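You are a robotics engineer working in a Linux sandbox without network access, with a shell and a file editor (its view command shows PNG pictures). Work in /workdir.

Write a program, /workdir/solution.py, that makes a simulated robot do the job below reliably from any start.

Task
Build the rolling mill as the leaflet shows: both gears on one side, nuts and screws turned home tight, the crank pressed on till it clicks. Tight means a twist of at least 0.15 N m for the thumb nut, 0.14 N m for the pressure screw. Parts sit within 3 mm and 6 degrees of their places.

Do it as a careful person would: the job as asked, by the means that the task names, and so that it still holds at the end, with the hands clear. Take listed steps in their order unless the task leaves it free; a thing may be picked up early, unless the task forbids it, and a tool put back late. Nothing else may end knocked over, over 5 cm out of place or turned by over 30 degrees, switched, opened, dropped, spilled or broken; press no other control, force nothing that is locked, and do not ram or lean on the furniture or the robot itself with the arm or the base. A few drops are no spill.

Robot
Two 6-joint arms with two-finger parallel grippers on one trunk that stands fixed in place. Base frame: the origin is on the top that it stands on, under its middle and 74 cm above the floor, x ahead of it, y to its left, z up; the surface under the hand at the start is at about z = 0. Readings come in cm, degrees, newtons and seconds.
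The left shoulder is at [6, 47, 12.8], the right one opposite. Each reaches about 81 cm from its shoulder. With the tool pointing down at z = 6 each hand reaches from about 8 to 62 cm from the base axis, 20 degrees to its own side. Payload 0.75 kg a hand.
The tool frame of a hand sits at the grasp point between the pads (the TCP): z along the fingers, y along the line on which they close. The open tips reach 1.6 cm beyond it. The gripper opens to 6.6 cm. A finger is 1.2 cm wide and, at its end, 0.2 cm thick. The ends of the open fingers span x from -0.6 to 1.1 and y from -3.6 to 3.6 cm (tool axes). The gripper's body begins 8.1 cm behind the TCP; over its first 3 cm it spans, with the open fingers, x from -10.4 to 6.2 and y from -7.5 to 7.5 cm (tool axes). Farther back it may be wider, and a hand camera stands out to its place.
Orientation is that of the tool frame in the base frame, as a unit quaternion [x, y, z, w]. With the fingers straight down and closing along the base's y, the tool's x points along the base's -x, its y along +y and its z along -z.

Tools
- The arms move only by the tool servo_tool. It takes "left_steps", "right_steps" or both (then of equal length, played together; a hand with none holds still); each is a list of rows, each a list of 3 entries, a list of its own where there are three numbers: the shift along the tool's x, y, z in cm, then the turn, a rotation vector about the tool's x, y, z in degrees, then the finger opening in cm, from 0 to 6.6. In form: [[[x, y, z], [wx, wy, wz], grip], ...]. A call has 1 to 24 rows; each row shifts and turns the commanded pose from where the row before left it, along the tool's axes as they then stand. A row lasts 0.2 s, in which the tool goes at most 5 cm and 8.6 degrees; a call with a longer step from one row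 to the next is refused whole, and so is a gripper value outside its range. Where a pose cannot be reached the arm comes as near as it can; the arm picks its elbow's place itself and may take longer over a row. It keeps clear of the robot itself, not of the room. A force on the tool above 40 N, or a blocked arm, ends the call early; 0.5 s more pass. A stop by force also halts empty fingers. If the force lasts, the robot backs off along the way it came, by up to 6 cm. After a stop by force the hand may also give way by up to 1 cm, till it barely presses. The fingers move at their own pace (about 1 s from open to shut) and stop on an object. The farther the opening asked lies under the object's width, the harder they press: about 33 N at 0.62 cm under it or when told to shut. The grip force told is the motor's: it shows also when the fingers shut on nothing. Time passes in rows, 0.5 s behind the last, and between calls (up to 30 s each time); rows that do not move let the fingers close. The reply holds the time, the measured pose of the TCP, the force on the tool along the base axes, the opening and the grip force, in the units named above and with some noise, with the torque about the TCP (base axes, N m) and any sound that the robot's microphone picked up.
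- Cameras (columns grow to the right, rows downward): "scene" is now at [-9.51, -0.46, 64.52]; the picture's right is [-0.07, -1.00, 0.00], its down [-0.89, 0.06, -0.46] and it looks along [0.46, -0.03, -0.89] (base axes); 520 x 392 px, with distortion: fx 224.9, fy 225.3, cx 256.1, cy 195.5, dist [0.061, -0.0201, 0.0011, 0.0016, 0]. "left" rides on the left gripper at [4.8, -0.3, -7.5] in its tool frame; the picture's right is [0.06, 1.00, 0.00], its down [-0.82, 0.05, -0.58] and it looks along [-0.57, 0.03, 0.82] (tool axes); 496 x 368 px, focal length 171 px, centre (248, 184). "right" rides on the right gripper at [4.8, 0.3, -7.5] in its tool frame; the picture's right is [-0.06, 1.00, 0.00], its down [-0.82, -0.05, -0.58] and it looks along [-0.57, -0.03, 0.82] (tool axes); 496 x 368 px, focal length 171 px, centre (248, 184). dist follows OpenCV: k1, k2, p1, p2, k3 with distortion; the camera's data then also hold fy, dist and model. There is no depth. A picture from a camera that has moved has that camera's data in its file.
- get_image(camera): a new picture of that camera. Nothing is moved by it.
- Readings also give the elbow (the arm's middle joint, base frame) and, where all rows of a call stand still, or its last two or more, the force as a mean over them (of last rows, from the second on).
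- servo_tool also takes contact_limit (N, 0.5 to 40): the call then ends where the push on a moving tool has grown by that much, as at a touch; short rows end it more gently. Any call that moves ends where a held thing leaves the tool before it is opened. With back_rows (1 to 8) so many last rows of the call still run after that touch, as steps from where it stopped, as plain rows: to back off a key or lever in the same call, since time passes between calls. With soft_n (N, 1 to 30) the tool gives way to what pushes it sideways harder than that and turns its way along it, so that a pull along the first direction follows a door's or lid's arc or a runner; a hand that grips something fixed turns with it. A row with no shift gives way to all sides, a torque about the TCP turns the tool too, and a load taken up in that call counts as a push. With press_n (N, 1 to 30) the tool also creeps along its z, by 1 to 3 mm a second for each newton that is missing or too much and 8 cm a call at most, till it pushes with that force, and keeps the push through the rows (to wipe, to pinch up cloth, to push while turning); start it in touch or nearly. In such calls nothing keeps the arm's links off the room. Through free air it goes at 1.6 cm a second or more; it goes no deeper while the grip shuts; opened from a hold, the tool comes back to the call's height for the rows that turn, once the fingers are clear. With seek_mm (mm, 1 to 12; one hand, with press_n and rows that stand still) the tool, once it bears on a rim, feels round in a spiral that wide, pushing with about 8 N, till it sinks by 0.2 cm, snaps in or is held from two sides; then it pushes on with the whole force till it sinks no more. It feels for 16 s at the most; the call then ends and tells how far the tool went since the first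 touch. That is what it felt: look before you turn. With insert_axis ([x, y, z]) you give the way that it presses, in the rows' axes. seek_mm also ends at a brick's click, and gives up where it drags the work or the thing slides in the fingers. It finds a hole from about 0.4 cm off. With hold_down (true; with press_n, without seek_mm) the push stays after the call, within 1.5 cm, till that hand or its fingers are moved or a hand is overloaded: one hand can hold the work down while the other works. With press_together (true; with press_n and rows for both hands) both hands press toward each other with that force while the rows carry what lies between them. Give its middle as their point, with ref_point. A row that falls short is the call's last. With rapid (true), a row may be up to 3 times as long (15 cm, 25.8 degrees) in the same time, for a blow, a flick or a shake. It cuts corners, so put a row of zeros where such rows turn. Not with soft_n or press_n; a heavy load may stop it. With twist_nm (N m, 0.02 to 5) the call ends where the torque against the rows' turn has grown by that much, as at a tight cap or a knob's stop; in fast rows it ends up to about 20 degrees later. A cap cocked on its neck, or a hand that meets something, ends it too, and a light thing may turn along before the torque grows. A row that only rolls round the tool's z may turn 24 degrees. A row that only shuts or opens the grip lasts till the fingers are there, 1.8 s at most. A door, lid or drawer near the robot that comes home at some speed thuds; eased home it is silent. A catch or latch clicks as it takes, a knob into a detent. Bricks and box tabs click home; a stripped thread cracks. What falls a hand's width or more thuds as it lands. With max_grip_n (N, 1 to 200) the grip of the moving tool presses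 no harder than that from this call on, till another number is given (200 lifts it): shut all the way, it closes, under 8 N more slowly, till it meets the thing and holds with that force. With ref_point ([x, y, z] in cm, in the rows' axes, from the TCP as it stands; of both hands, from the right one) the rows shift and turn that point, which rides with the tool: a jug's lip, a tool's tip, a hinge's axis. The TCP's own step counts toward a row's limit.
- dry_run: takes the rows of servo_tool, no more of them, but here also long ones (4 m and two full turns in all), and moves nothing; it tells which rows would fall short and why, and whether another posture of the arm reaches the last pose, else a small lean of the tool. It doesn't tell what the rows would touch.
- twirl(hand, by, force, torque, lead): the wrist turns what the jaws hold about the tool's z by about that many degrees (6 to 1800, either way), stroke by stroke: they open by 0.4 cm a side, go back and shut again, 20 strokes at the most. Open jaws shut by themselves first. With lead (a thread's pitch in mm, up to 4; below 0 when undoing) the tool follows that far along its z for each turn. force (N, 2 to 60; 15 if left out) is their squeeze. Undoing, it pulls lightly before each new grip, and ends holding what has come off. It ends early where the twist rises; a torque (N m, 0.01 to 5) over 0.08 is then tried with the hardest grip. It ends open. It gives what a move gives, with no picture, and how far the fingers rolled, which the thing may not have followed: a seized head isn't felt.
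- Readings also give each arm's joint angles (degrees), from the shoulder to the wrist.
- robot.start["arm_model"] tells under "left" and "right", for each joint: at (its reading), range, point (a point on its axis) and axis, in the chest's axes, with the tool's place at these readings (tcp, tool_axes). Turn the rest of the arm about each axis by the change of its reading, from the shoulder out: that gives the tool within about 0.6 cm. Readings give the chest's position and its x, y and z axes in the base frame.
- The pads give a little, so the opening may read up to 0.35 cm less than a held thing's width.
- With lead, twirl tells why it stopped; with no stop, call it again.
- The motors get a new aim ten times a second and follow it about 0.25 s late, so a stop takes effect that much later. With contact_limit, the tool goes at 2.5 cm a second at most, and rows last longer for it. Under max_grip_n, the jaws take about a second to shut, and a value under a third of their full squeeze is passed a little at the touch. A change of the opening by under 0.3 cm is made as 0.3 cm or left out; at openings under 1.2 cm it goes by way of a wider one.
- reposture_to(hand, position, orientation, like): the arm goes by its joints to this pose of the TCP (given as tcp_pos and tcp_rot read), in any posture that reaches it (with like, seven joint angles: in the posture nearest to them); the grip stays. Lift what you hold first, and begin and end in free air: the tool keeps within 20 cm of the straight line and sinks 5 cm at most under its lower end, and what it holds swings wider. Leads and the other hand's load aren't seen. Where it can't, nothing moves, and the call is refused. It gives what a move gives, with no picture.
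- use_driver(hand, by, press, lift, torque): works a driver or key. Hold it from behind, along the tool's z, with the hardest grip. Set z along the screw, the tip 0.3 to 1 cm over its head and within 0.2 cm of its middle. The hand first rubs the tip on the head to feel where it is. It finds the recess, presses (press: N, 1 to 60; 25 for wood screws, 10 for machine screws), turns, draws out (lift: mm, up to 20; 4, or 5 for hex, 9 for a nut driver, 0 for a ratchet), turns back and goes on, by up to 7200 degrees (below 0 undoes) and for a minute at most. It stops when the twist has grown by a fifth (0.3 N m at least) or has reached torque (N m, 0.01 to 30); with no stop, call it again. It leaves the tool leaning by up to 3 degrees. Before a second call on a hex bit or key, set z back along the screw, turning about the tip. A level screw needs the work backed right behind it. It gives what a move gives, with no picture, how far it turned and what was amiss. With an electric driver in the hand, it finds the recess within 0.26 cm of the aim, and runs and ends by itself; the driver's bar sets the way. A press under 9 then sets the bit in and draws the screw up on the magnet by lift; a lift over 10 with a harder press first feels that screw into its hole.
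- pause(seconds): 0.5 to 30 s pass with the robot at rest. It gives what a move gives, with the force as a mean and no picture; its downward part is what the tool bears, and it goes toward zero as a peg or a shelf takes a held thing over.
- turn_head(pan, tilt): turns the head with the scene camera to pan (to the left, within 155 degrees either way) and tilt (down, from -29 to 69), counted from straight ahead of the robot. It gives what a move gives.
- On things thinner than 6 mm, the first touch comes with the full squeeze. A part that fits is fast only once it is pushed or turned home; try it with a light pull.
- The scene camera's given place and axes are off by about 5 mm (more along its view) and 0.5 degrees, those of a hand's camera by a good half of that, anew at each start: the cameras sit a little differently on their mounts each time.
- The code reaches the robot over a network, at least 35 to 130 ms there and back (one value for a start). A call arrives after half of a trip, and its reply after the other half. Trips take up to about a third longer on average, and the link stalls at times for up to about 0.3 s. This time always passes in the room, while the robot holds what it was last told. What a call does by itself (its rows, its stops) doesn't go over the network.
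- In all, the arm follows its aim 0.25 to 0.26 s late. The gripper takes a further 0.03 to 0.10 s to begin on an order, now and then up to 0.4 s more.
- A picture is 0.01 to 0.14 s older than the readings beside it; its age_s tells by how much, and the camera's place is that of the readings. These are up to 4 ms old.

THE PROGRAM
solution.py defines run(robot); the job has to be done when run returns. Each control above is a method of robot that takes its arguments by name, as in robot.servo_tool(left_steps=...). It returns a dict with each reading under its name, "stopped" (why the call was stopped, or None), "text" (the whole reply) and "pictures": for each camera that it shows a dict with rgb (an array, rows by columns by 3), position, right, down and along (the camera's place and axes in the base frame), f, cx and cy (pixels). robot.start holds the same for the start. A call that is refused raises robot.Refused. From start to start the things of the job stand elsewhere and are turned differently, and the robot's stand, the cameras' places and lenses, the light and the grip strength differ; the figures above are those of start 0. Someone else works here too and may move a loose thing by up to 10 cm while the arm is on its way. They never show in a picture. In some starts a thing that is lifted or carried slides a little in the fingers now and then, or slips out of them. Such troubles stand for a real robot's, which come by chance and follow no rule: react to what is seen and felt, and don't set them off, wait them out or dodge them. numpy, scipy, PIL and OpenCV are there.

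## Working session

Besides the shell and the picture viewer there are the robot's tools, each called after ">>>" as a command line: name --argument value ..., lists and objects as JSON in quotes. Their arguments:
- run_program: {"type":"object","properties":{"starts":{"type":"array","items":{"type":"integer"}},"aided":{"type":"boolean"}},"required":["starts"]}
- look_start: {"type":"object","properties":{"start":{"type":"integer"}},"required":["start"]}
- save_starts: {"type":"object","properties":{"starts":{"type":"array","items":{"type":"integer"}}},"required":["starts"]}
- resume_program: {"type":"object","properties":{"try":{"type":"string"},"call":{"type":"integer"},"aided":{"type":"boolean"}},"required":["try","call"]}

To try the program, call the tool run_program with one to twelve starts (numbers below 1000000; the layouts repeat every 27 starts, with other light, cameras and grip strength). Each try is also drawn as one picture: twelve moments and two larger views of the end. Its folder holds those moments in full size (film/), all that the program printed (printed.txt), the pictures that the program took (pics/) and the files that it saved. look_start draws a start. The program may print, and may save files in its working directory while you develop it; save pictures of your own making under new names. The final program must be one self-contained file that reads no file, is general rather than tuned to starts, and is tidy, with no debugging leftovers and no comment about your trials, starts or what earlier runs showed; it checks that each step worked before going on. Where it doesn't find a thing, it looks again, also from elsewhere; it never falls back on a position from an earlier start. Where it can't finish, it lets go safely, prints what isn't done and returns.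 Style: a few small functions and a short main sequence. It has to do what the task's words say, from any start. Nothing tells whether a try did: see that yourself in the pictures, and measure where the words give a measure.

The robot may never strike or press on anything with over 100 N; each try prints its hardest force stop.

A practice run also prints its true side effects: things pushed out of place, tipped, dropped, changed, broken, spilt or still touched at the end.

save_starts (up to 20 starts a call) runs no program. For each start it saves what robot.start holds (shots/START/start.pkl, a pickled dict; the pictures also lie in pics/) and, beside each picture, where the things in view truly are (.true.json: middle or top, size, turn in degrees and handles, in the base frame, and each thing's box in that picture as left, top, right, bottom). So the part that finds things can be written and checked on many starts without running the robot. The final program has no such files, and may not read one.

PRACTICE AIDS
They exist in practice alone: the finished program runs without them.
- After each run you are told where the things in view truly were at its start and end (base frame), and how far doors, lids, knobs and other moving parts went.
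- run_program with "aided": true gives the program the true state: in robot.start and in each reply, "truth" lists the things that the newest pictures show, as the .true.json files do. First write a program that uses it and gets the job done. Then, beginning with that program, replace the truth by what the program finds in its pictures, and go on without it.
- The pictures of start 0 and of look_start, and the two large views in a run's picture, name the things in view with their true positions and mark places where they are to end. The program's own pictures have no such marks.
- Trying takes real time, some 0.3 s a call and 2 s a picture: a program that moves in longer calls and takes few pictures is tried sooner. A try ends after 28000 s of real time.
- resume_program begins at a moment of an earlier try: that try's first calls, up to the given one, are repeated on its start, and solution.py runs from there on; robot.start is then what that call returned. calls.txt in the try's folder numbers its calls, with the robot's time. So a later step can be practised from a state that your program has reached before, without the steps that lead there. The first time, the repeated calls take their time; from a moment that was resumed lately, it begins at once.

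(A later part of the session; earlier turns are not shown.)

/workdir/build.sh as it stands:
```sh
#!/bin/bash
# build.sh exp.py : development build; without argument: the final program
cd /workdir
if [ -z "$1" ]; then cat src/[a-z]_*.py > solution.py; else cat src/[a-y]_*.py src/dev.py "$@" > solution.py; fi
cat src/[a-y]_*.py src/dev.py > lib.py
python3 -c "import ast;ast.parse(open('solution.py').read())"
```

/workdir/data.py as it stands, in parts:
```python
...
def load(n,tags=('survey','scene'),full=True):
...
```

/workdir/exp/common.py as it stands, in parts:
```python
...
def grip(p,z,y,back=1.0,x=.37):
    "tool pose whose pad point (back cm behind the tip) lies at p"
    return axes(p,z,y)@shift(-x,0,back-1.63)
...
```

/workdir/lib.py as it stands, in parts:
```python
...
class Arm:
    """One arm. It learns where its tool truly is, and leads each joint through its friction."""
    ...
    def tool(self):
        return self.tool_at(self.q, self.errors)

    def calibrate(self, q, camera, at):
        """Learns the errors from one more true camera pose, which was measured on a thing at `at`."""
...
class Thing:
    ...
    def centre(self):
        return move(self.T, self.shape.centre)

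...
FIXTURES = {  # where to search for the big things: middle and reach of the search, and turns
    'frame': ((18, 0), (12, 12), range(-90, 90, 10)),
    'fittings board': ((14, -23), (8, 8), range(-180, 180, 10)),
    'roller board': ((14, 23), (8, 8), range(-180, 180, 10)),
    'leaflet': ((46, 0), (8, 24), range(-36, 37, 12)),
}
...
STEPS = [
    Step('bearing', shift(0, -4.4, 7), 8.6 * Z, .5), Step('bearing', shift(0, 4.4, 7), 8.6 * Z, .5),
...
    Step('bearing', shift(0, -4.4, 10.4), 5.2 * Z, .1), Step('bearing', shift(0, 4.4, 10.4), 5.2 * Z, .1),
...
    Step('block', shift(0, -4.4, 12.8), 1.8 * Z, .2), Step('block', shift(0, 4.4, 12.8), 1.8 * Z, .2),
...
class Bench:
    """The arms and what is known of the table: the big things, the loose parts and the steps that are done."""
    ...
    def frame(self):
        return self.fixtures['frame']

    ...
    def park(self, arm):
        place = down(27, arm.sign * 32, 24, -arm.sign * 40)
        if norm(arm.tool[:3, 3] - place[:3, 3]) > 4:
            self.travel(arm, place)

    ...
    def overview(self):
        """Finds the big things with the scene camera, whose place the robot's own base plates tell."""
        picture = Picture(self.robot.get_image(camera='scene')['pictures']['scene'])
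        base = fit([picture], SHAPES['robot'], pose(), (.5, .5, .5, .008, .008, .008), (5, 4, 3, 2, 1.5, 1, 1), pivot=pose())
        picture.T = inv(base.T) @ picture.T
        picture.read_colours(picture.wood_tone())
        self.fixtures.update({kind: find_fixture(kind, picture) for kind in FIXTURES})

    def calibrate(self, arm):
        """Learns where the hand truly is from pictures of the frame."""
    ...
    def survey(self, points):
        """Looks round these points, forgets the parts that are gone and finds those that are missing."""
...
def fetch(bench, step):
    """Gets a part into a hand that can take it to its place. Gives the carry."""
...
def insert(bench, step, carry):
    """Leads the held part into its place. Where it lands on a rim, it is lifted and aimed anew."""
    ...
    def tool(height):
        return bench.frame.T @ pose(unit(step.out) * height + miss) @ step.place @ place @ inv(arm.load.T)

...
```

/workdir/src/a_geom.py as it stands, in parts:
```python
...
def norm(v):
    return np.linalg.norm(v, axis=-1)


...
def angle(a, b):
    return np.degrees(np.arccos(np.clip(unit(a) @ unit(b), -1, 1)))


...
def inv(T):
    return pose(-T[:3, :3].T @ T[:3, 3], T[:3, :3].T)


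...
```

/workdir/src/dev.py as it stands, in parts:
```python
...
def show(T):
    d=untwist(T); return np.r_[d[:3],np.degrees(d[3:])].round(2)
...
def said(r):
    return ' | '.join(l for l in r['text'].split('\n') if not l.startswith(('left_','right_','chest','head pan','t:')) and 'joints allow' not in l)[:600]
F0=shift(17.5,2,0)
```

```bash
cd /workdir; cat src/e_find.py src/f_plan.py
```

```text
# ---------------------------------------------------------------- finding things

class Thing:
    def __init__(self, kind, T, score=1, shape=None):
        self.kind, self.shape, self.T, self.score = kind, shape or SHAPES[kind], T, score

    @property
    def centre(self):
        return move(self.T, self.shape.centre)

    def holds(self, points, margin=0):
        return self.shape.depth(move(inv(self.T), points)) > -margin


LEVEL = (2, 2, 2, 1e-4, 1e-4, .15)
Look = namedtuple('Look', 'colours size mark ups alike')
LOOKS = {  # the colours, size and place of a patch that marks a part; what points up at rest; turns that change nothing
    'crank': Look([RED], .9, (6, 0, 4.6), [Y, -Y], [pose()]),
    'bridge': Look([TEAL, BRASS], 2, (0, 0, .7), [Z, -Z], spins(Z, 180)),
    'drive roller': Look([PALE], 1.2, (0, 0, 0), [Z], spins(Y, 15)),
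    'top roller': Look([PALE], 1.2, (0, 0, 0), [Z], spins(Y, 15)),
    'bearing': Look([BRONZE], 1, (0, 0, 1.7), [Z, -Z, X, Y], spins(Z, 180)),
    'nut': Look([BRASS], .6, (0, 0, .8), [Z, -Z, X], spins(Z, 15)),
    'block': Look([BLACK], .9, (0, 0, 1.4), [Z, -Z, X, Y, unit([.87, 0, 1])], spins(Z, 180)),
    'screw': Look([PALE, RED], .7, (0, 0, 5.3), [Z, -Z, X], spins(Z, 15)),
}


def raised(up):
    """The turn that makes this direction of a shape point up."""
    return inv(axes((0, 0, 0), up, Y if abs(up[1]) < .5 else Z))


def distinct(kind, poses):
    """These poses without those that are turned like an earlier one."""
    alike, kept = np.array(LOOKS[kind].alike)[:, :3, :3], []
    for T in poses:
        if all((T[:3, :3] @ alike * K[:3, :3]).sum((1, 2)).max() < 2.98 for K in kept):
            kept.append(T)
    return kept


def nearest_views(pictures, point, count=5):
    seeing = [p for p in pictures if p.sees(point + box(*[[-1.3, 1.3]] * 3)).all()]
    return sorted(seeing, key=lambda p: norm(p.T[:3, 3] - point))[:count]


def identify(kind, pictures, spot, *hints):
    """The pose that best explains a spot as this kind of part: at rest, or else tilted."""
    look, shape, views = LOOKS[kind], SHAPES[kind], nearest_views(pictures, spot)
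    if not views:
        return Thing(kind, pose(spot), 0)
    reach = max(1.25, 1.5 * look.size)
    offsets = lattice((reach, reach, reach), reach / 4.1)
    mark = pose(look.mark)
    rests = [distinct(kind, [pose(spot) @ S @ raised(up) @ inv(mark) for S in spins(Z, 15)]) for up in look.ups]
    found = [best_pose(views, shape, guesses, offsets, spread=LEVEL) for guesses in rests]
    T, score = max(found, key=lambda f: f[1])
    tilts = [F @ mark @ turn(*RNG.normal(0, 20, 3)) @ inv(mark) for F, _ in found + [(T, 0)] * 3 for _ in range(20)]
    tilted, better = max(best_pose(views, shape, tilts, offsets / 2, 6), best_pose(views, shape, [T, *hints], offsets / 4),
                         key=lambda f: f[1])
    return Thing(kind, tilted, better) if better > score + .02 else Thing(kind, T, score)


def find(kind, count, pictures, known):
    """Up to so many parts of a kind, among things that are known already."""
    look, found = LOOKS[kind], []
    grid = np.mgrid[-6:52:.5, -42:42:.5, .5:7.1:.5].transpose(1, 2, 3, 0)
    for spot in colour_spots(pictures, look.colours, look.size, grid, known)[:count + 5]:
        if not any(t.holds([spot], .3)[0] and t.score > .45 for t in found):
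            found.append(identify(kind, pictures, spot))
    best = []
    for thing in sorted(found, key=lambda t: -t.score):
        if thing.score > .25 and -.5 < move(thing.T, thing.shape.corners)[:, 2].min() < 1.6 and not any(other.holds([thing.centre, move(thing.T, look.mark)]).any() for other in known + best):
            best.append(thing)
    return best[:count]


def name_rollers(rollers, pictures):
    """The drive roller is the one with a splined end."""
    if len(rollers) < 2:
        return []
    spline = Shape(SHAPES['drive roller'].solids[-1:], PALE)
    top, drive = sorted(rollers, key=lambda r: contrast(nearest_views(pictures, move(r.T, spline.centre)), spline, r.T))
    return [top, Thing('drive roller', drive.T, drive.score)]


def is_gone(thing, pictures):
    views = nearest_views(pictures, thing.centre)
    return len(views) > 1 and best_pose(views, thing.shape, [thing.T], lattice((.3, .3, 0), .1))[1] < .25


def refind(thing, pictures, doubt, **options):
    """Fits a thing that is within about so many centimetres and degrees of where it is believed to be."""
    guesses = [thing.T @ turn(*RNG.normal(0, doubt, 3)) for _ in range(5)]
    T, _ = best_pose(pictures, thing.shape, guesses, lattice([doubt] * 3, doubt / 6), reaches=(6, 4, 3, 2, 1.5, 1), **options)
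    return fit(pictures, thing.shape, T, reaches=(1, 1), **options)


FIXTURES = {  # where to search for the big things: middle and reach of the search, and turns
    'frame': ((18, 0), (12, 12), range(-90, 90, 10)),
    'fittings board': ((14, -23), (8, 8), range(-180, 180, 10)),
    'roller board': ((14, 23), (8, 8), range(-180, 180, 10)),
    'leaflet': ((46, 0), (8, 24), range(-36, 37, 12)),
}


def find_fixture(kind, picture):
    middle, reach, yaws = FIXTURES[kind]
    guesses = [pose(p + [*middle, 0]) @ turn(z=yaw) for p in lattice((*reach, 0), 4) for yaw in yaws]
    T, score = best_pose([picture], SHAPES[kind], guesses, lattice((2, 2, 0), .4), 999 if kind == 'leaflet' else 8,
                         spread=(5, 5, 1e-3, 1e-4, 1e-4, .2), reaches=(8, 6, 4, 3, 2, 1, 1))
    return Thing(kind, T, score)


# ---------------------------------------------------------------- planning

class Room:
    """Tells how far something is from a set of things."""

    def __init__(self, things):
        self.things = [(thing.shape, inv(thing.T), thing.centre) for thing in things]
        self.skin = np.vstack([move(thing.T, thing.shape.skin) for thing in things])

    def distance(self, points, enough=2.):
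        for shape, back, centre in self.things:
            near = points[((points - centre) ** 2).sum(1) < (shape.radius + enough) ** 2]
            if len(near):
                enough = min(enough, -shape.depth(move(back, near)).max())
        return enough

    def gap(self, shape, T):
        skin = move(inv(T), self.skin)
        skin = skin[((skin > shape.corners.min(0) - 2) & (skin < shape.corners.max(0) + 2)).all(1)]
        return self.distance(move(T, shape.skin), -shape.depth(skin).max(initial=-2))

    def arm_gap(self, arm, q, opening, load=None):
        """For the hand, what it holds and the forearm. An arm that cannot stand so has none."""
        if not arm.within_reach(q):
            return -9
        tool = arm.tool_at(q, arm.errors)
        forearm = self.distance(np.linspace(move(tool, -HAND * Z), arm.elbow(q), 8), 6) - 4
        return min(forearm, self.gap(hand(round(opening, 1)), tool), self.gap(load.shape, tool @ load.T) if load else 2)


PINCHES = {  # where the pads meet a part, the axis along which they close and its width there
    'bearing': [((1.25, 0, 2.85), Y, 2.7), ((0, 0, .55), Y, 2.7), ((0, 0, 1.9), X, 3.11)],
    'block': [((0, 0, 1.95), Y, 2.7), ((0, 0, 1.75), X, 3.11)],
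    'drive roller': [((0, .3, 0), X, 3.4)],
    'top roller': [((0, .3, 0), X, 3.4)],
    'bridge': [((0, 0, 1.1), X, 2.72)],
    'nut': [((0, 0, 1.05), Y, 2.2), ((0, 0, 1.65), Y, 2.2)],
    'screw': [((0, 0, 5.3), Y, 2.9)],
    'crank': [((2.3, 0, 1.485), Z, .71), ((6, 0, 3.5), X, 2.34)],
}
PAD = np.array([.37, 0, .93])
Grip = namedtuple('Grip', 'G width cost')  # G: the tool's pose in the part's axes
Hold = namedtuple('Hold', 'cost T opening')  # T: the part's pose, of those that are alike


@lru_cache(None)
def grips(kind):
    part = Room([Thing(kind, pose())])
    ways = []
    for rank, (point, closing, width) in enumerate(PINCHES[kind]):
        for lean, flip in product(spins(Y, 10), spins(Z, 180)):
            G = axes(point, np.roll(closing, 1), closing) @ lean @ flip @ pose(-PAD)
            in_view = move(inv(G), SHAPES[kind].centre)[0].clip(-1, 1)
            ways.append(Grip(G, width, .7 * rank + .2 * (1 - in_view)))
    return [grip for grip in ways if part.gap(hand(round(grip.width + .3, 1)), grip.G) > 0]


class Site:
    """Where a part lies or goes, `out` being its way out of there, and how it can be held there."""

    def __init__(self, kind, T, out, room, spares=(.8,)):
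        self.kind, self.T, self.out, self.room, self.spares, self.holds = kind, T, out, room, spares, {}
        self.poses = T @ np.array(LOOKS[kind].alike)
        G, costs = np.array([grip.G for grip in grips(kind)]), np.array([grip.cost for grip in grips(kind)])
        lean = np.degrees(np.arccos(np.clip(-G[:, :3, 2] @ self.poses[:, 2, :3].T, -1, 1)))
        slope = G[:, :3, 1] @ self.poses[:, 2, :3].T
        self.costs = np.where(lean < 66, (lean / 35) ** 2 + 8 * slope ** 2 + costs[:, None], np.inf)

    def clearance(self, arm, tool, opening):
        least = 2
        for T in [tool @ shift(z=-d) for d in (0, 6, 1.5, 3.5)] + [pose(self.out * k / 3) @ tool for k in (1, 2, 3)]:
            least = min(least, self.room.arm_gap(arm, arm.joints_for(T), opening))
            if least < .05:
                break
        return least

    def hold(self, arm, k):
        """The best way for this arm to hold the part here in its grip number k."""
        if (arm, k) not in self.holds:
            grip, best, ways = grips(self.kind)[k], Hold(np.inf, None, 0), []
            for T, cost in zip(self.poses[self.costs[k] < 9], self.costs[k][self.costs[k] < 9]):
                q = arm.joints_for(T @ grip.G)
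                if arm.within_reach(q):
                    strain = np.exp(-np.minimum(q - LOWEST, HIGHEST - q) / .15).sum() + (q[5] / 6) ** 2
                    ways.append(Hold(cost + strain, T, 0))
            for way in sorted(ways, key=lambda w: w.cost):
                for n, spare in enumerate(self.spares):
                    if way.cost + .3 * n < best.cost - .1:
                        gap = self.clearance(arm, way.T @ grip.G, grip.width + spare)
                        cost = way.cost + .3 * n + 5 * max(.35 - gap, 0) if gap >= .05 else np.inf
                        best = min(best, Hold(cost, way.T, grip.width + spare), key=lambda h: h.cost)
            self.holds[arm, k] = best
        return self.holds[arm, k]


Carry = namedtuple('Carry', 'cost arm grip start end')
NO_CARRY = Carry(np.inf, None, None, None, None)


def plan_carry(arms, first, second):
    """The best arm and grip that fit both sites."""
    best, bounds = NO_CARRY, first.costs.min(1) + second.costs.min(1)
    for k in np.argsort(bounds):
        for arm in arms:
            if bounds[k] < best.cost and first.hold(arm, k).cost < best.cost:
                cost = first.hold(arm, k).cost + second.hold(arm, k).cost
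                if cost < best.cost:
                    best = Carry(cost, arm, grips(first.kind)[k], first.hold(arm, k), second.hold(arm, k))
    return best


def resting_places(kind, room, near):
    """Poses on free spots of the table, the upright ones and those near a point first."""
    ring = rod([0, 2, 2 + SHAPES[kind].radius], [3, 3, 3], sides=10)
    spots = [p for p in lattice((21, 36, 0), 1.5) + [24, 0, 0] if room.distance(ring + p, 3) > 2.4]
    spots = sorted(spots, key=lambda p: norm(p - near))[:80]
    for up in [up for up in LOOKS[kind].ups if up[2] >= 0 and not (kind == 'screw' and up[2])]:
        rest = raised(up) @ pose(-SHAPES[kind].centre)
        rest[2, 3] -= move(rest, SHAPES[kind].corners)[:, 2].min()
        yield [pose(spots[k // 2]) @ turn(z=k * 137.5) @ rest for k in range(2 * len(spots))]


def plan_stopover(arms, source, goal):
    """The best carry to a place on the table from where the part can go on to its goal, or at least more upright."""
    fallback = NO_CARRY
    for poses in resting_places(source.kind, source.room, goal.T[:3, 3]):
        found = []
        for T in poses:
            site = Site(source.kind, T, 3 * Z, source.room, (1.4,))
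            there = plan_carry(arms, source, site)
            if there.arm and not fallback.arm and T[2, 2] > source.T[2, 2] + .3:
                fallback = there
            onward = plan_carry(arms, goal, site) if there.arm else NO_CARRY
            if onward.arm:
                found.append(there._replace(cost=there.cost + onward.cost))
            if len(found) == 6:
                break
        if found:
            return min(found, key=lambda carry: carry.cost)
    return fallback


def plan_way(arm, room, goal, opening, load):
    """Tool poses that lead the arm to the goal clear of everything, the lowest way first."""
    start, end = arm.tool_at(arm.goal, arm.errors), arm.joints_for(goal)
    ends = [(T[:3, 3], room.arm_gap(arm, q, opening, load)) for T, q in ((start, arm.goal), (goal, end))]

    def clear(poses):
        path = arm.path(poses, 1.2)
        for q in [path[k] for k in RNG.permutation(len(path))]:
            p = arm.tool_at(q, arm.errors)[:3, 3]
            if room.arm_gap(arm, q, opening, load) < min([1.3] + [max(g, -1) - .15 + norm(p - at) / 8 for at, g in ends]):
                return False
        return True

    def lifted(T, z):
        return [shift(z=z - T[2, 3]) @ T] if z > T[2, 3] + 1 else []

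    low = min(start[2, 3], goal[2, 3])
    ways = [[]] + [lifted(start, z) + lifted(goal, z) for z in np.arange(low + 3, 36, 3)]
    for _ in range(150):
        via = arm.tool_at(arm.goal + RNG.uniform() * (end - arm.goal) + RNG.normal(0, .25, 6), arm.errors)
        ways.append(lifted(start, start[2, 3] + RNG.uniform(-3, 8)) + (lifted(via, RNG.uniform(low, 30)) or [via])
                    + lifted(goal, goal[2, 3] + RNG.uniform(-3, 8)))
    for way in ways if ends[1][1] > -.3 else []:
        if clear(way + [goal]):
            return way + [goal]
    raise Trouble(f'the {arm.side} arm has no clear way')
```

```bash
cd /workdir; cat src/g_bench.py src/h_skills.py src/dev.py; cat t25.py; cat data.py
```

```text
# ---------------------------------------------------------------- the bench

Step = namedtuple('Step', 'kind place out rest')  # in the frame's axes: the way out of the place; let go at that share of it
STEPS = [
    Step('bearing', shift(0, -4.4, 7), 8.6 * Z, .5), Step('bearing', shift(0, 4.4, 7), 8.6 * Z, .5),
    Step('drive roller', shift(0, 0, 8.7), 3.3 * Z, .2),
    Step('bearing', shift(0, -4.4, 10.4), 5.2 * Z, .1), Step('bearing', shift(0, 4.4, 10.4), 5.2 * Z, .1),
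    Step('top roller', shift(0, 0, 12.1), 3.3 * Z, .2),
    Step('block', shift(0, -4.4, 12.8), 1.8 * Z, .2), Step('block', shift(0, 4.4, 12.8), 1.8 * Z, .2),
    Step('bridge', shift(0, 0, 15.6), 2.2 * Z, 0),
    Step('nut', shift(2.6, -4.4, 17), .8 * Z, .5), Step('nut', shift(-2.6, 4.4, 17), .8 * Z, .5),
    Step('screw', shift(0, -4.4, 15), 2.4 * Z, 2), Step('screw', shift(0, 4.4, 15), 2.4 * Z, 2),
    Step('crank', shift(0, -6.2, 8.7) @ turn(x=90), -1.5 * Y, .3),
]
SURVEY_VIEWS = [(9, 6, 0), (9, -6, 0), (0, -6, 0), (0, 6, 0), (-9, 2, 0), (-10, -6, 0), (-7, -6, 90), (-5, 4, 70),
                (0, 0, -170), (5, 5, -90), (5, -6, -90)]
FRAME_VIEWS = [(4.5, 22, 17, 100, 0), (0, 17, 13, 90, 10), (0, 14, 22, 60, 10), (0, 4.4, 22.5, 0, 0),
               (0, 4.4, 22, 90, 0), (0, 4.4, 22, 160, 0)]


class Bench:
    """The arms and what is known of the table: the big things, the loose parts and the steps that are done."""

    def __init__(self, robot):
        self.robot, self.arms = robot, [Arm(robot, 'left'), Arm(robot, 'right')]
        self.fixtures = {kind: Thing(kind, pose()) for kind in ('table', 'robot')}
        self.loose, self.done = [], []

    @property
    def frame(self):
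        return self.fixtures['frame']

    def built(self):
        return [Thing(step.kind, self.frame.T @ step.place) for step in self.done]

    def things(self):
        return [*self.fixtures.values(), *self.built(), *self.loose]

    def room(self, arm=None, without=None):
        hands = [Thing('hand', other.tool, shape=hand(round(other.opening, 1))) for other in self.arms
                 if arm and other is not arm]
        return Room([thing for thing in self.things() if thing is not without] + hands)

    def arm_near(self, point):
        return min(self.arms, key=lambda arm: norm(arm.shoulder - point))

    # Getting about.

    def travel(self, arm, goal):
        for _ in range(3):
            way = plan_way(arm, self.room(arm), goal, max(arm.opening, arm.grip), arm.load)
            if all(arm.go(T, step=2 if arm.load else 3) for T in way):
                return arm.check_load()
            arm.check_load()
        raise Trouble(f'something stops the {arm.side} arm')

    def park(self, arm):
        place = down(27, arm.sign * 32, 24, -arm.sign * 40)
        if norm(arm.tool[:3, 3] - place[:3, 3]) > 4:
            self.travel(arm, place)

    def take_turn(self, arm):
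        for other in self.arms:
            if other is not arm and abs(other.tool[1, 3]) < 30:
                self.park(other)

    def views(self, arm, poses):
        """Pictures from those of the tool poses that the arm can get to."""
        self.take_turn(arm)
        for T in poses:
            if self.room(arm).arm_gap(arm, arm.joints_for(T), arm.grip) > 1:
                self.travel(arm, T)
                yield arm.look()

    # Looking.

    def overview(self):
        """Finds the big things with the scene camera, whose place the robot's own base plates tell."""
        picture = Picture(self.robot.get_image(camera='scene')['pictures']['scene'])
        base = fit([picture], SHAPES['robot'], pose(), (.5, .5, .5, .008, .008, .008), (5, 4, 3, 2, 1.5, 1, 1), pivot=pose())
        picture.T = inv(base.T) @ picture.T
        picture.read_colours(picture.wood_tone())
        self.fixtures.update({kind: find_fixture(kind, picture) for kind in FIXTURES})

    def calibrate(self, arm):
        """Learns where the hand truly is from pictures of the frame."""
        arm.find_mount()
        frame, x, y = self.frame, *self.frame.T[:2, 3]
        for picture in self.views(arm, [down(x + dx, y + arm.sign * dy, z, -arm.sign * heading, lean)
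                                        for dx, dy, z, heading, lean in FRAME_VIEWS]):
            seen = refind(frame, [picture], 3 / (1 + len(arm.sightings)))
            if seen.match > .45:
                arm.calibrate(picture.q, frame.T @ inv(seen.T) @ picture.T, frame.centre)
        if len(arm.sightings) < 3:
            raise Trouble(f'the {arm.side} hand does not find the frame')

    def missing(self, kind):
        wanted = [step.kind for step in STEPS[len(self.done):]].count(kind)
        return wanted - [thing.kind for thing in self.loose].count(kind)

    def survey(self, points):
        """Looks round these points, forgets the parts that are gone and finds those that are missing."""
        pictures = []
        for point in points:
            arm = self.arm_near(point)
            arm.grip = OPEN
            pictures += self.views(arm, [down(point[0] + x, point[1] - arm.sign * y, 12, -arm.sign * heading)
                                         for x, y, heading in SURVEY_VIEWS])
        self.loose = [thing for thing in self.loose if not is_gone(thing, pictures)]
        for kind in LOOKS:
            if 'roller' in kind and self.missing('drive roller') and self.missing('top roller'):
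                self.loose += name_rollers(find('top roller', 2, pictures, self.things()), pictures)
            elif self.missing(kind):
                self.loose += find(kind, self.missing(kind), pictures, self.things())

    def search(self, kind, last_seen):
        """Looks farther and farther from where something was lost till no such part is missing."""
        boards = [thing.centre for name, thing in self.fixtures.items() if 'board' in name]
        elsewhere = [np.array([x, y, 0]) for x in (31, 12) for y in (-26, -8, 8, 26)]
        for point in [last_seen] + sorted(boards + elsewhere, key=lambda p: norm(p - last_seen)):
            if self.missing(kind):
                self.survey([point])

    def examine(self, arm, thing):
        """Measures a loose part anew from close by. Gives the pictures."""
        x, y, z = thing.centre + Z * (5.5 + thing.shape.radius)
        poses = [down(x, y, z + up, -arm.sign * heading, lean) for up, lean in ((0, 0), (2, 25))
                 for heading in (0, 90, -90, 170, 45, -45, 135, -135)]
        arm.grip = OPEN
        pictures = list(islice(self.views(arm, poses), 3))
        seen = identify(thing.kind, pictures, move(thing.T, LOOKS[thing.kind].mark), thing.T)
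        if seen.score < .25:
            self.loose.remove(thing)
            raise Trouble(f'the {thing.kind} is not where it was')
        thing.T, thing.score = seen.T, seen.score
        return pictures


# ---------------------------------------------------------------- handling parts

def pick(bench, carry, thing, pictures):
    """Takes a loose part, after a last look at it from just before the fingers."""
    arm, grip, alike = carry.arm, carry.grip, inv(thing.T) @ carry.start.T
    bench.take_turn(arm)
    arm.grip = min(carry.start.opening, OPEN)
    bench.travel(arm, carry.start.T @ grip.G @ shift(z=-5))
    picture = arm.look()
    thing.T = fit([picture] * 3 + pictures, thing.shape, thing.T, (.2, .2, .1, 1e-4, 1e-4, .02), (3, 2, 1.5, 1)).T
    bench.loose.remove(thing)
    if contrast([picture], thing.shape, thing.T) < .2:
        raise Trouble(f'the {thing.kind} is not where it was')
    tool = thing.T @ alike @ grip.G
    arm.go(tool @ shift(z=-3), step=1.5)
    arm.go(tool @ shift(z=-1.5), step=1)
    arm.go(tool, step=.7)
    G = inv(arm.tool) @ thing.T @ alike
    arm.set_grip(0, max_grip_n=200)
    arm.load, arm.width = Thing(thing.kind, squared(G, grip)), grip.width
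    arm.go(shift(z=1.5) @ tool, step=.6, free=False)
    arm.go(shift(z=4) @ tool, step=1)
    arm.check_load()
    measure_load(arm, arm.look())


def squared(G, grip):
    """The pose G of a part in the hand, after the pads have centred and squared it."""
    d = untwist(pose(-PAD) @ G @ grip.G @ pose(PAD)) * [1, 0, 1, 0, 1, 0]
    return pose(PAD) @ twist(d) @ pose(-PAD) @ inv(grip.G)


def measure_load(arm, picture):
    """Finds how the part lies in the fingers; it can only have slid and turned between the pads."""
    load, pads = arm.load, picture.tool @ pose(PAD)
    T, offsets = picture.tool @ load.T, lattice((.9, 0, .9), .1) @ pads[:3, :3].T
    same = best_pose([picture], load.shape, [T], offsets[:1] * 0, spread=(.06, .02, .06, .003, .015, .003), pivot=pads)
    turned = [pads @ turn(y=a) @ inv(pads) @ T for a in range(-30, 31, 6)]
    slid = best_pose([picture], load.shape, turned, offsets, spread=(.2, .02, .2, .003, .06, .003), pivot=pads)
    load.T = inv(picture.tool) @ (slid if slid[1] > same[1] + .04 else same)[0]


def let_go(bench, arm, spare=.8):
    tool = arm.tool
    arm.set_grip(arm.width + spare)
    arm.load = None
    arm.go(tool @ shift(z=-2), step=.7, free=False)
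    arm.go(tool @ shift(z=-5), step=1.5)


def put_down(bench, arm, T):
    bench.travel(arm, shift(z=3) @ T @ inv(arm.load.T))
    measure_load(arm, arm.look())
    thing, tool = Thing(arm.load.kind, T), T @ inv(arm.load.T)
    arm.go(shift(z=1.2) @ tool, step=1)
    arm.go(shift(z=-.1) @ tool, step=.4, free=False)
    arm.check_load()
    bench.loose.append(thing)
    let_go(bench, arm, 1.4)
    return thing


def choose(bench, step, parts):
    """The part to take and the carry for it: straight to its place if that can be, else to a stopover."""
    goal = goal_site(bench, step)
    sources = [Site(part.kind, part.T, 3 * Z, bench.room(without=part), (1.4, .7)) for part in parts]
    direct = [plan_carry(bench.arms, source, goal) for source in sources]
    k = np.argmin([carry.cost for carry in direct])
    if direct[k].arm:
        return parts[k], direct[k], True
    for k in np.argsort([norm(part.centre - goal.T[:3, 3]) - 9 * part.T[2, 2] for part in parts]):
        carry = plan_stopover(bench.arms, sources[k], goal)
        if carry.arm:
            return parts[k], carry, False
    raise Trouble(f'no hand can get at a {step.kind}')


def goal_site(bench, step):
    way = bench.frame.T[:3, :3] @ unit(step.out)
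    return Site(step.kind, pose(way * step.rest) @ bench.frame.T @ step.place,
                way * (norm(step.out) - step.rest + 2), bench.room())


def fetch(bench, step):
    """Gets a part into a hand that can take it to its place. Gives the carry."""
    part, carry, direct = choose(bench, step, [thing for thing in bench.loose if thing.kind == step.kind])
    for _ in range(4):
        pictures = bench.examine(carry.arm, part)
        part, carry, direct = choose(bench, step, [part])
        pick(bench, carry, part, pictures)
        if direct:
            return carry
        part = put_down(bench, carry.arm, carry.end.T)
        part, carry, direct = choose(bench, step, [part])
    raise Trouble(f'the {step.kind} does not come to lie right')


def sight(bench, arm):
    """Measures the frame and the held part in one picture."""
    picture = arm.look()
    measure_load(arm, picture)
    seen = refind(bench.frame, [picture], .4, others=bench.built() + [Thing(arm.load.kind, picture.tool @ arm.load.T)])
    if seen.match < .35:
        raise Trouble('the frame is not where it was')
    bench.frame.T = seen.T


def insert(bench, step, carry):
    """Leads the held part into its place. Where it lands on a rim, it is lifted and aimed anew."""
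    arm, entry = carry.arm, norm(step.out)
    place = inv(goal_site(bench, step).T) @ carry.end.T
    miss = np.zeros(3)

    def tool(height):
        return bench.frame.T @ pose(unit(step.out) * height + miss) @ step.place @ place @ inv(arm.load.T)

    def height():
        return entry + (inv(bench.frame.T) @ (arm.tool - tool(entry)) @ np.r_[arm.load.T[:3, 3], 1])[:3] @ unit(step.out)

    above = next(h for h in np.arange(entry + 2, 15) if h > 13 or bench.room().arm_gap(arm, arm.joints_for(tool(h)), arm.width, arm.load) > 1)
    bench.travel(arm, tool(above))
    for attempt in range(10):
        arm.go(tool(entry + 1), step=1)
        arm.check_load()
        sight(bench, arm)
        arm.aim_at(tool(entry + .25), -bench.frame.T[:3, :3] @ unit(step.out))
        for depth in (.15, .8):
            arm.go(tool(entry - depth), step=.4, free=False)
        if entry - height() > min(.35, (entry - step.rest) / 2):
            break
        arm.go(tool(entry + .5), step=1, free=False)
        miss = np.cross(unit(step.out), RNG.normal(0, min(.02 * attempt, .08), 3))
    else:
        raise Trouble(f'the {step.kind} does not go in')
    for h in np.arange(step.rest - .1, entry - .8, 2)[::-1]:
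        arm.go(tool(h), step=.7, free=False)
        if height() > h + .6:
            raise Trouble(f'the {step.kind} sticks')
    arm.check_load()
    let_go(bench, arm)

# ================================================================ development helpers
import pickle, time, os
np.set_printoptions(suppress=True, linewidth=200, precision=2)
def show(T):
    d=untwist(T); return np.r_[d[:3],np.degrees(d[3:])].round(2)
def draw(pic,items=(),scale=3,crop=None,gamma=0.7,others=()):
    im=(255*(pic.rgb[:,:,::-1]/255.)**gamma).astype(np.uint8); im=cv2.resize(im,None,fx=scale,fy=scale,interpolation=cv2.INTER_CUBIC); U=[]
    for i,(shape,T) in enumerate(items):
        shape=SHAPES[shape] if isinstance(shape,str) else shape
        _,uv,n,rim=pic.outline(shape,T,others); U.append(uv)
        for u in uv: cv2.circle(im,tuple(np.round(((u+.5)*scale-.5)*16).astype(int)),10,[(0,0,255),(0,255,0),(255,0,255),(255,255,0)][i%4],-1,cv2.LINE_AA,4)
    if crop is True:
        U=U[0]; lo,hi=(U.min(0),U.max(0)) if len(U) else (np.zeros(2),np.ones(2)*50)
        crop=np.r_[lo-20,hi+20].clip(0)
    if crop is not None:
        c=(np.array(crop)*scale).astype(int); im=im[c[1]:c[3],c[0]:c[2]]
    return cv2.rotate(im,cv2.ROTATE_180) if not pic.dist.any() else im
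def tile(ims,out,cols=4,size=400,tall=None):
    R=[]; tall=tall or size
    for im in ims:
        s=min(size/im.shape[1],tall/im.shape[0]); x=cv2.resize(im,None,fx=s,fy=s,interpolation=cv2.INTER_AREA)[:tall,:size]; t=np.zeros((tall,size,3),np.uint8); t[:x.shape[0],:x.shape[1]]=x; R.append(t)
    while len(R)%cols: R.append(np.zeros((tall,size,3),np.uint8))
    cv2.imwrite(out,np.vstack([np.hstack(R[i:i+cols]) for i in range(0,len(R),cols)]))
def save_arms(name,*arms,**extra):
    pickle.dump(([{k:v for k,v in a.__dict__.items() if k not in('robot','reply')} for a in arms],extra),open(name,'wb'))
def load_arms(name,robot):
    states,extra=pickle.load(open(name,'rb')); arms=[]
    for s in states:
        a=Arm.__new__(Arm); a.__dict__.update(s); a.robot=robot; arms.append(a)
    return arms,extra
class Counter:
    def __init__(s,robot): s.r=robot; s.n=0; s.start=robot.start; s.Refused=robot.Refused; s.truth=robot.start.get('truth')
    def __getattr__(s,name):
        f=getattr(s.r,name)
        def g(**k):
            s.n+=1; r=f(**k)
            if r.get('truth'): s.truth=r['truth']
            return r
        return g
def said(r):
    return ' | '.join(l for l in r['text'].split('\n') if not l.startswith(('left_','right_','chest','head pan','t:')) and 'joints allow' not in l)[:600]
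F0=shift(17.5,2,0)
# offline planning test
from t17 import *
import lib
def bench_for(n):
    d=load(n,tags=(),full=False); b=Bench.__new__(Bench); b.arms=[d['L'],d['R']]; b.done=[]
    for a in b.arms: a.load=None; a.q=a.goal=a.joints_for(down(27,a.sign*32,24,-a.sign*40)); a.opening=a.grip=6.6
    b.fixtures={k:Thing(k,pose()) for k in('table','robot')}; b.fixtures['frame']=Thing('frame',F0); b.fixtures['leaflet']=Thing('leaflet',leaf(n,d))
    for k,T,m,t in GT[n]:
        if 'board' in k: b.fixtures[k]=Thing(k,T)
    b.loose=[Thing(k,T,s) for k,T,s in pickle.load(open(f'v/found{n}.pkl','rb')) if 'roller' not in k]+[Thing(k,T) for k,T,m,t in GT[n] if 'roller' in k]
    return b
def lean(T): return angle(T[:3,2],-Z)
def jump(b,a,T):
    w=plan_way(a,b.room(a),T,a.grip,a.load); a.q=a.goal=a.joints_for(T); return len(w)
if __name__=='__main__':
  for n in eval(sys.argv[1]):
    b=bench_for(n); o=[]; t0=time.time()
    for st in STEPS:
        parts=[t for t in b.loose if t.kind==st.kind]; s=st.kind[:2]; t1=time.time()
        try:
            for i in range(4):
                part,c,direct=choose(b,st,parts); b.loose.remove(part); a=c.arm
                s+=f' {a.side[0].upper()}{lean(c.start.T@c.grip.G):.0f}>{lean(c.end.T@c.grip.G):.0f}:{c.cost:.1f}'
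                if direct: break
                parts=[Thing(st.kind,c.end.T)]; b.loose+=parts; s+=f'@{c.end.T[0,3]:.0f},{c.end.T[1,3]:.0f}'
        except Trouble as e: s+=' FAIL'
        b.done.append(st); o.append(s+(f' [{time.time()-t1:.0f}s]' if time.time()-t1>5 else ''))
    print(n,' | '.join(o),flush=True)
from lib import *
import glob
CAL={**pickle.load(open('/workdir/v/cal0.pkl','rb')),**pickle.load(open('/workdir/v/cal1.pkl','rb'))}; ERR=pickle.load(open('/workdir/v/err.pkl','rb'))
def load(n,tags=('survey','scene'),full=True):
    f=glob.glob(f'/workdir/runs/01[345]_start{n}/survey.pkl')[0]
    (L,R),x=load_arms(f,None); A={'left':L,'right':R}; P=[]
    for k,a in A.items(): a.errors=ERR[n,k] if full else CAL[n,k]['errors']
    for e in x['log']:
        a=A[e['side']]
        p=Picture(dict(right=X,down=Y,along=Z,position=[0,0,0],rgb=e['rgb'],f=e['f'][0],cx=e['c'][0]+.5,cy=e['c'][1]+.5))
        p.q=e['q']; p.side=e['side']; p.tag=e['tag']; p.T=a.camera_at(p.q,a.errors); p.tool=a.tool_at(p.q,a.errors)
        cov=p.silhouette(fingers(e['opening']),p.T@inv(a.mount)); cov[310:]=1
        p.free=cv2.erode(1-cov,np.ones((5,5),np.uint8),borderValue=0); P.append(p)
    S=Picture(x['start']['pictures']['scene']); S.wood=S.wood_tone(); S.side=S.tag='scene'
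    W={k:np.median([p.wood_tone() for p in P if p.side==k and p.tag=='mount'],0) for k in A}
    for p in P: p.wood=W[p.side]
    for p in P+[S]:
        if p.tag in tags:
            p.read_colours(p.wood)
    truth={}
    for tl in [x['start']['truth']]+[e['truth'] for e in x['log']]:
        for t in tl: truth.setdefault((t['name'],tuple(np.round(np.array(t['centre'])/1.5))),t)
    T=[]
    for t in truth.values():
        if not any(u['name']==t['name'] and norm(np.subtract(u['centre'],t['centre']))<1 for u in T): T.append(t)
    return dict(S=S,L=L,R=R,P=P,truth=T,start=x['start'],right=[p for p in P if p.side=='right' and p.tag=='survey'],left=[p for p in P if p.side=='left' and p.tag=='survey'])
KIND={'bronze bearing':'bearing','pressure block':'block','drive roller':'drive roller','top roller':'top roller','mill bridge':'bridge','thumb nut':'nut','pressure screw':'screw','mill crank':'crank','mill frame':'frame'}

def views(P,c,k=5):
    P=[p for p in P if p.sees(c+box(*[[-1.3,1.3]]*3)).all()]
    return sorted(P,key=lambda p:norm(p.T[:3,3]-c))[:k]

def gt(): return {**pickle.load(open('/workdir/v/gt0.pkl','rb')),**pickle.load(open('/workdir/v/gt1.pkl','rb'))}
```

```bash
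cd /workdir; cat exp/common.py; cat exp/e7.py; ls runs; ls runs/010*/ | head -30; cat start0/pics/000_scene.true.json 2>/dev/null | head -5; ls shots/2 shots/2/pics
```

```text
def truth(robot,name,near=None):
    c=[t for t in robot.truth if name in t['name']]
    return min(c,key=lambda t:norm(np.array(t['centre'][:2])-near)) if near is not None else c[0]
IMS=[]
def snap(p,items,g=.7,crop=True,others=()): IMS.append(draw(p,items,4,crop,g,others))
def flush(n='dbg.png',cols=4):
    if IMS: tile(IMS[-12:],n,cols,450)
def err_at(a,T,pt):
    A=pose(move(T,pt)); return show(inv(A)@a.tool@inv(T)@A)
def approach(a,T,pt,way=-Z,tol=.04,tries=14):
    side=unit(np.cross(Z,T[:3,3]-a.shoulder))
    for k in range(tries):
        d0=a.droop
        a.go(pose(-1.6*way+.5*side)@T,pose(-.6*way)@T,T,step=.7)
        e=err_at(a,T,pt)
        if k: a.droop=d0+(a.droop-d0)*max(.35,1/(k+1))
        if norm(e[:3]-way*(e[:3]@way))<tol and abs(e[:3]@way)<.15: break
    print('  approach',k+1,e); return e
def pick(a,kind,T,G,width,wide=1.6,sd=(.5,.5,.3,.03,.03,.15),reaches=(8,6,4,3,2,1.5,1,1)):
    sh=SHAPES[kind]; P=T@G; hi=lambda T:shift(z=max(0,a.tool[2,3]-T[2,3]))@T
    a.set_grip(6.6); H=P@shift(z=-6); a.go(hi(H),H); p=a.look(); T,m=search([p],sh,T,np.array(sd)/3,20,.75,spread=sd,reaches=reaches); snap(p,[(kind,T)]); print('seen',kind,round(m,2),show(T))
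    P=T@G; a.grip=min(6.6,width+wide); a.go(P@shift(z=-3),step=1.5); a.go(P@shift(z=-1),step=1); a.go(P,step=.7); print('  at grasp',err_at(a,P,[0,0,0]))
    G=inv(a.tool)@T; a.set_grip(0); print('  opening',a.opening,a.reply[a.side+'_grip_force'],err_at(a,P,[0,0,0]))
    a.go(shift(z=1.5)@P,step=.7,free=False); a.go(shift(z=6)@P,step=1.5); return inhand(a,kind,G)
def inhand(a,kind,G,p=None,others=()):
    p=p or a.look(); T,m=search([p],SHAPES[kind],p.tool@G,[.1,.1,.1,.02,.02,.02],8,.75,spread=(.3,.3,.3,.06,.06,.06),others=others); G2=inv(p.tool)@T
    print('  inhand',round(m,2),'change',show(inv(G)@G2),'y',round(G2[1,3],2),a.opening); snap(p,[(kind,T)],others=others); return G2
def sight(a,kind,G,base,F=F0):
    p=a.look(); oth=[(SHAPES[kind],p.tool@G)]
    F,m=fit([p],base,F,reaches=(5,4,3,2,1.5,1,1),others=oth); G=inhand(a,kind,G,p); print('  frame',round(m,2),show(inv(F0)@F))
    IMS[-1]=draw(p,[(kind,p.tool@G),(base,F)],4,True); return F,G
def insert(a,kind,G,entry,depth,base,way=-Z,tries=4,gap=.25,push=.8,tol=.04):
    F=F0
    a.go(pose(-way*1.)@F@entry@inv(G),step=1.5)
    for k in range(tries):
        F,G=sight(a,kind,G,base,F); T=F@entry@inv(G); approach(a,pose(-gap*way)@T,G[:3,3],way,tol)
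        for d in (.15,push):
            a.go(pose(d*way)@T,step=.4,free=False); e=err_at(a,T,G[:3,3]); print('  push',d,e,a.reply[a.side+'_force'],said(a.reply))
        if e[:3]@way>min(.35,depth*.6): break
        a.go(pose(-way*.8)@T,step=1,free=False)
    else: return False,F,G
    for d in np.arange(depth,push,-2)[::-1]:
        a.go(pose(d*way)@T,step=.7,free=False); e=err_at(a,T,G[:3,3]); print('  deep',round(d,2),e,a.reply[a.side+'_force'],said(a.reply))
    return True,F,G
def release(a,width,up=10):
    T=a.tool; a.set_grip(width+1.); print('  released',said(a.reply)); a.go(T@shift(z=-2),step=.7,free=False); a.go(shift(z=up)@T@shift(z=-2),step=1.5)
def grip(p,z,y,back=1.0,x=.37):
    "tool pose whose pad point (back cm behind the tip) lies at p"
    return axes(p,z,y)@shift(-x,0,back-1.63)
def setup(robot):
    L,R=Arm(robot,'left'),Arm(robot,'right')
    for a in (L,R):
        a.go(down(30,a.sign*32,26,-a.sign*50)); a.find_mount()
    for a in (R,L):
        calib(a,frame_views(a.sign)[:5]); a.go(down(24,a.sign*22,26,-a.sign*30))
    return L,R
def stack(*items): return Shape(frame_solids()+[move(T,s) for k,T in items for s in SHAPES[k].solids],.3)
def resume(robot,f):
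    (L,R),x=load_arms('/workdir/runs/'+f,robot); L.note(robot.start); R.note(robot.start); return L,R,x
def facing(T,G,heading):
    "of the two half-turns of a grip, the one whose camera looks nearest to heading"
    return max((G,turn(z=180)@G),key=lambda g:-(T@g)[:3,0]@turn(z=heading)[:3,0])
def roll(a,deg,rate=24,tail=(),head=(),**o):
    n=int(np.ceil(abs(deg)/rate)); rows=[[[0,0,0],[0,0,0],g] for g in head]+[[[0,0,0],[0,0,deg/n],a.grip]]*n+[[[0,0,0],[0,0,0],g] for g in tail]
    if tail: a.grip=tail[-1]
    r=a.call('servo_tool',**{a.side+'_steps':rows},**o); d=np.r_[0,0,0,0,0,np.radians(deg)]
    if r['stopped']: a.settle()
    else: a.aim=a.aim+d; a.goal=a.goal+d
    return r
def tq(a): return round(float(np.array(a.reply[a.side+'_moment'])@a.forward(a.q)[:3,2]),3)
def zfit(a,kind,T,base,F):
    p=a.look(); F,m0=fit([p],base,F,others=[(SHAPES[kind],T)]); T2,m=fit([p],SHAPES[kind],T,(.3,.3,.5,.05,.05,.001),(6,4,3,2,1.5,1,1)); snap(p,[(kind,T2)]); print('   sees',kind,round(m,2),show(inv(F)@T2)[:5]); return T2
def run(robot):
    robot=Counter(robot); L,R,x=resume(robot,'010_start0/s3.pkl'); F,G=x['F'],x['G']; B=stack(('bridge',shift(z=15.6))); a=R
    try:
        N=F@shift(2.6,-4.4,17.5); print(said(a.reply)); a.set_grip(4); robot.pause(seconds=2); N=zfit(a,'nut',N,B,F); t=time.time()
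        for k in range(9):
            roll(a,-165-np.degrees(a.goal[5]))
            P=axes(np.r_[move(F,[2.6,-4.4,0])[:2],N[2,3]+1.9],-Z,a.tool[:3,1]); a.go(P,step=.3)
            a.set_grip(0,max_grip_n=10); q0=a.q[5]; t0=tq(a); r=roll(a,330,twist_nm=.15)
            print(k,'t',r['t'],'turned',np.degrees(a.q[5]-q0).round(1),'tq',t0,tq(a),'pos',(a.tool-P)[:3,3],a.opening,r['right_grip_force'],r['stopped'],said(r))
            a.set_grip(4); N=zfit(a,'nut',N,B,F)
            if r['stopped']: break
        print('calls',robot.n+138,time.time()-t); save_arms('s4.pkl',L,R,F=F)
        roll(a,-100-np.degrees(a.goal[5])); a.set_grip(0,max_grip_n=200)
        for k in range(24):
            q0=a.q[5]; r=roll(a,1.5 if k<14 else 5); print('  ',np.degrees(a.q[5]-q0).round(1),'lag',np.degrees(a.aim-a.q)[5].round(2),tq(a),said(r))
    finally: flush()
003_start1
004_start0
005_start27
006_start2
007_start2
007_start5
008_start0
009_start0
010_start0
011_start0
012_start0
013_start0
013_start1
013_start2
014_start10
014_start11
014_start12
014_start13
014_start14
014_start3
014_start4
014_start5
014_start6
014_start7
014_start8
014_start9
015_start15
015_start16
015_start17
015_start18
015_start19
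015_start20
015_start21
015_start22
015_start23
015_start24
015_start25
015_start26
calls.txt
dbg.png
film
film.png
pics
printed.txt
s2.pkl
s3.pkl
solution.py
shots/2:
pics
start.pkl

shots/2/pics:
000_left.json
000_left.png
000_left.true.json
000_right.json
000_right.png
000_right.true.json
000_scene.json
000_scene.png
000_scene.true.json
```

```bash
cd /workdir; cat >> src/dev.py <<'EOF'
def save_bench(name,b,**extra):
    th=lambda t:t and (t.kind,t.T,t.score)
    arms=[{k:(th(v) if k=='load' else v) for k,v in a.__dict__.items() if k not in('robot','reply')} for a in b.arms]
    rest={k:v for k,v in b.__dict__.items() if k not in('robot','arms','fixtures','loose','done')}
    pickle.dump(dict(arms=arms,fixtures=[th(t) for t in b.fixtures.values()],loose=[th(t) for t in b.loose],done=len(b.done),rest=rest,extra=extra),open(name,'wb'))
def load_bench(name,robot=None):
    s=pickle.load(open(name,'rb')); b=Bench.__new__(Bench); b.robot=robot; b.arms=[]
    for d in s['arms']:
        a=Arm.__new__(Arm); a.__dict__.update(d); a.robot=robot; a.load=a.load and Thing(*a.load); b.arms.append(a)
        if robot: a.note(robot.start)
    b.fixtures={t[0]:Thing(*t) for t in s['fixtures']}; b.loose=[Thing(*t) for t in s['loose']]; b.done=STEPS[:s['done']]; b.__dict__.update(s['rest']); b.extra=s['extra']
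    return b
EOF
cat > exp/h.py <<'EOF'
# ---- harness: logging wrappers
LOG=[]; STATE={}
def now(): return f"[{STATE['robot'].n} t{STATE['robot'].t:.0f} cpu{time.process_time():.0f}]"
class Spy(Counter):
    t=0
    def __getattr__(s,name):
        f=getattr(s.r,name)
        def g(**k):
            s.n+=1; r=f(**k); s.t=r.get('t',s.t)
            if r.get('truth'): s.truth=r['truth']
            x=said(r) if name!='get_image' else ''
            if r.get('stopped') or any(w in x for w in('sound','heard','short','click','thud','crack')): print('   !',now(),name,r.get('stopped'),x[:330])
            return r
        return g
def wrap(owner,name,before=None,after=None):
    f=owner[name] if isinstance(owner,dict) else getattr(owner,name)
    def g(*a,**k):
        if before: before(*a,**k)
        try: r=f(*a,**k)
        except Trouble as e: print('   TROUBLE in',name,now(),e); raise
        if after: after(r,*a,**k)
        return r
    if isinstance(owner,dict): owner[name]=g
    else: setattr(owner,name,g)
G_=globals()
def lean_(T): return angle(T[:3,2],-Z)
def note(items,tag): LOG[-1].setdefault('items',[]).extend([(k,np.array(T)) for k,T in items]); LOG[-1]['tag']=tag
def logpic(p,a):
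    LOG.append(dict(n=STATE['robot'].n,side=a.side,jpg=cv2.imencode('.jpg',p.rgb,[1,97,cv2.IMWRITE_JPEG_SAMPLING_FACTOR,cv2.IMWRITE_JPEG_SAMPLING_FACTOR_444])[1],T=p.T,tool=p.tool,q=p.q,f=p.f,c=p.c,opening=a.opening,wood=a.wood,mount=a.mount,tag='',step=len(STATE['bench'].done) if 'bench' in STATE else -1))
wrap(Arm,'look',after=logpic)
wrap(Arm,'aim_at',after=lambda r,a,T,way:print('   aimed',now(),((a.tool-T)@np.r_[a.load.T[:3,3],1])[:3]))
wrap(Bench,'overview',after=lambda r,b:print('overview',now(),*[f'{k} {show(t.T)[[0,1,5]]} {t.score:.2f}' for k,t in b.fixtures.items() if k in FIXTURES]))
wrap(Bench,'calibrate',after=lambda r,b,a:print('calibrated',now(),a.side,len(a.sightings),np.degrees(a.errors[:6]).round(1),a.errors[6:9]))
wrap(Bench,'survey',after=lambda r,b,p:print('survey',now(),*[f'{t.kind[:3]}{t.centre.round(1)}{t.score:.2f}' for t in b.loose]))
def _ex(r,b,a,t): print('  examined',now(),a.side,t.kind,t.centre,'up',t.T[2,:3],round(t.score,2),len(r)); note([(t.kind,t.T)],'examine')
wrap(Bench,'examine',after=_ex)
def _pk(b,c,t,p): print('  pick',now(),c.arm.side,t.kind,'lean %.0f>%.0f cost %.1f'%(lean_(c.start.T@c.grip.G),lean_(c.end.T@c.grip.G),c.cost),'to',c.end.T[:3,3])
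wrap(G_,'pick',before=_pk,after=lambda r,b,c,t,p:print('   picked',now(),c.arm.opening,'vs plan',show(c.grip.G@c.arm.load.T)))
def _ml0(a,p): STATE['G']=a.load.T.copy()
def _ml1(r,a,p):
    d=show(inv(STATE['G'])@a.load.T); note([(a.load.kind,p.tool@a.load.T)],'load')
    if norm(d[:3])>.05 or norm(d[3:])>1: print('   load moved',now(),d)
wrap(G_,'measure_load',_ml0,_ml1)
def _sg(r,b,a): print('   sight',now(),'frame',show(inv(F0)@b.frame.T)); note([('frame',b.frame.T)],'sight')
wrap(G_,'sight',after=_sg)
wrap(G_,'let_go',before=lambda b,a,*x:print('   let go',now(),a.load and show(inv(b.frame.T)@a.tool@a.load.T),a.reply[a.side+'_force']))
def start(robot,resume=None):
    robot=STATE['robot']=Spy(robot)
    if resume:
        b=load_bench('/workdir/runs/'+resume,robot); robot.n=b.extra['n']
    else: b=Bench(robot)
    STATE['bench']=b; return b
def checkpoint(b,name=None):
    n=STATE['robot'].n; save_bench(f'c{n}.pkl',b,n=n); print('== checkpoint',name or len(b.done),now(),flush=True)
def finish(): pickle.dump(LOG,open('log.pkl','wb'))
EOF
cat > exp/e10.py <<'EOF'
def run(robot):
    b=start(robot)
    try:
        b.overview()
        for a in b.arms: b.park(a)
        b.overview()
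        for a in b.arms: b.calibrate(a)
        b.survey([t.centre for k,t in b.fixtures.items() if 'board' in k])
        checkpoint(b)
        for step in STEPS[:9]:
            insert(b,step,fetch(b,step)); b.done.append(step); checkpoint(b)
    finally: finish()
EOF
./build.sh exp/h.py exp/e10.py; grep -n "def said" -A2 src/dev.py
```

```text
41:def said(r):
42-    return ' | '.join(l for l in r['text'].split('\n') if not l.startswith(('left_','right_','chest','head pan','t:')) and 'joints allow' not in l)[:600]
43-F0=shift(17.5,2,0)
```

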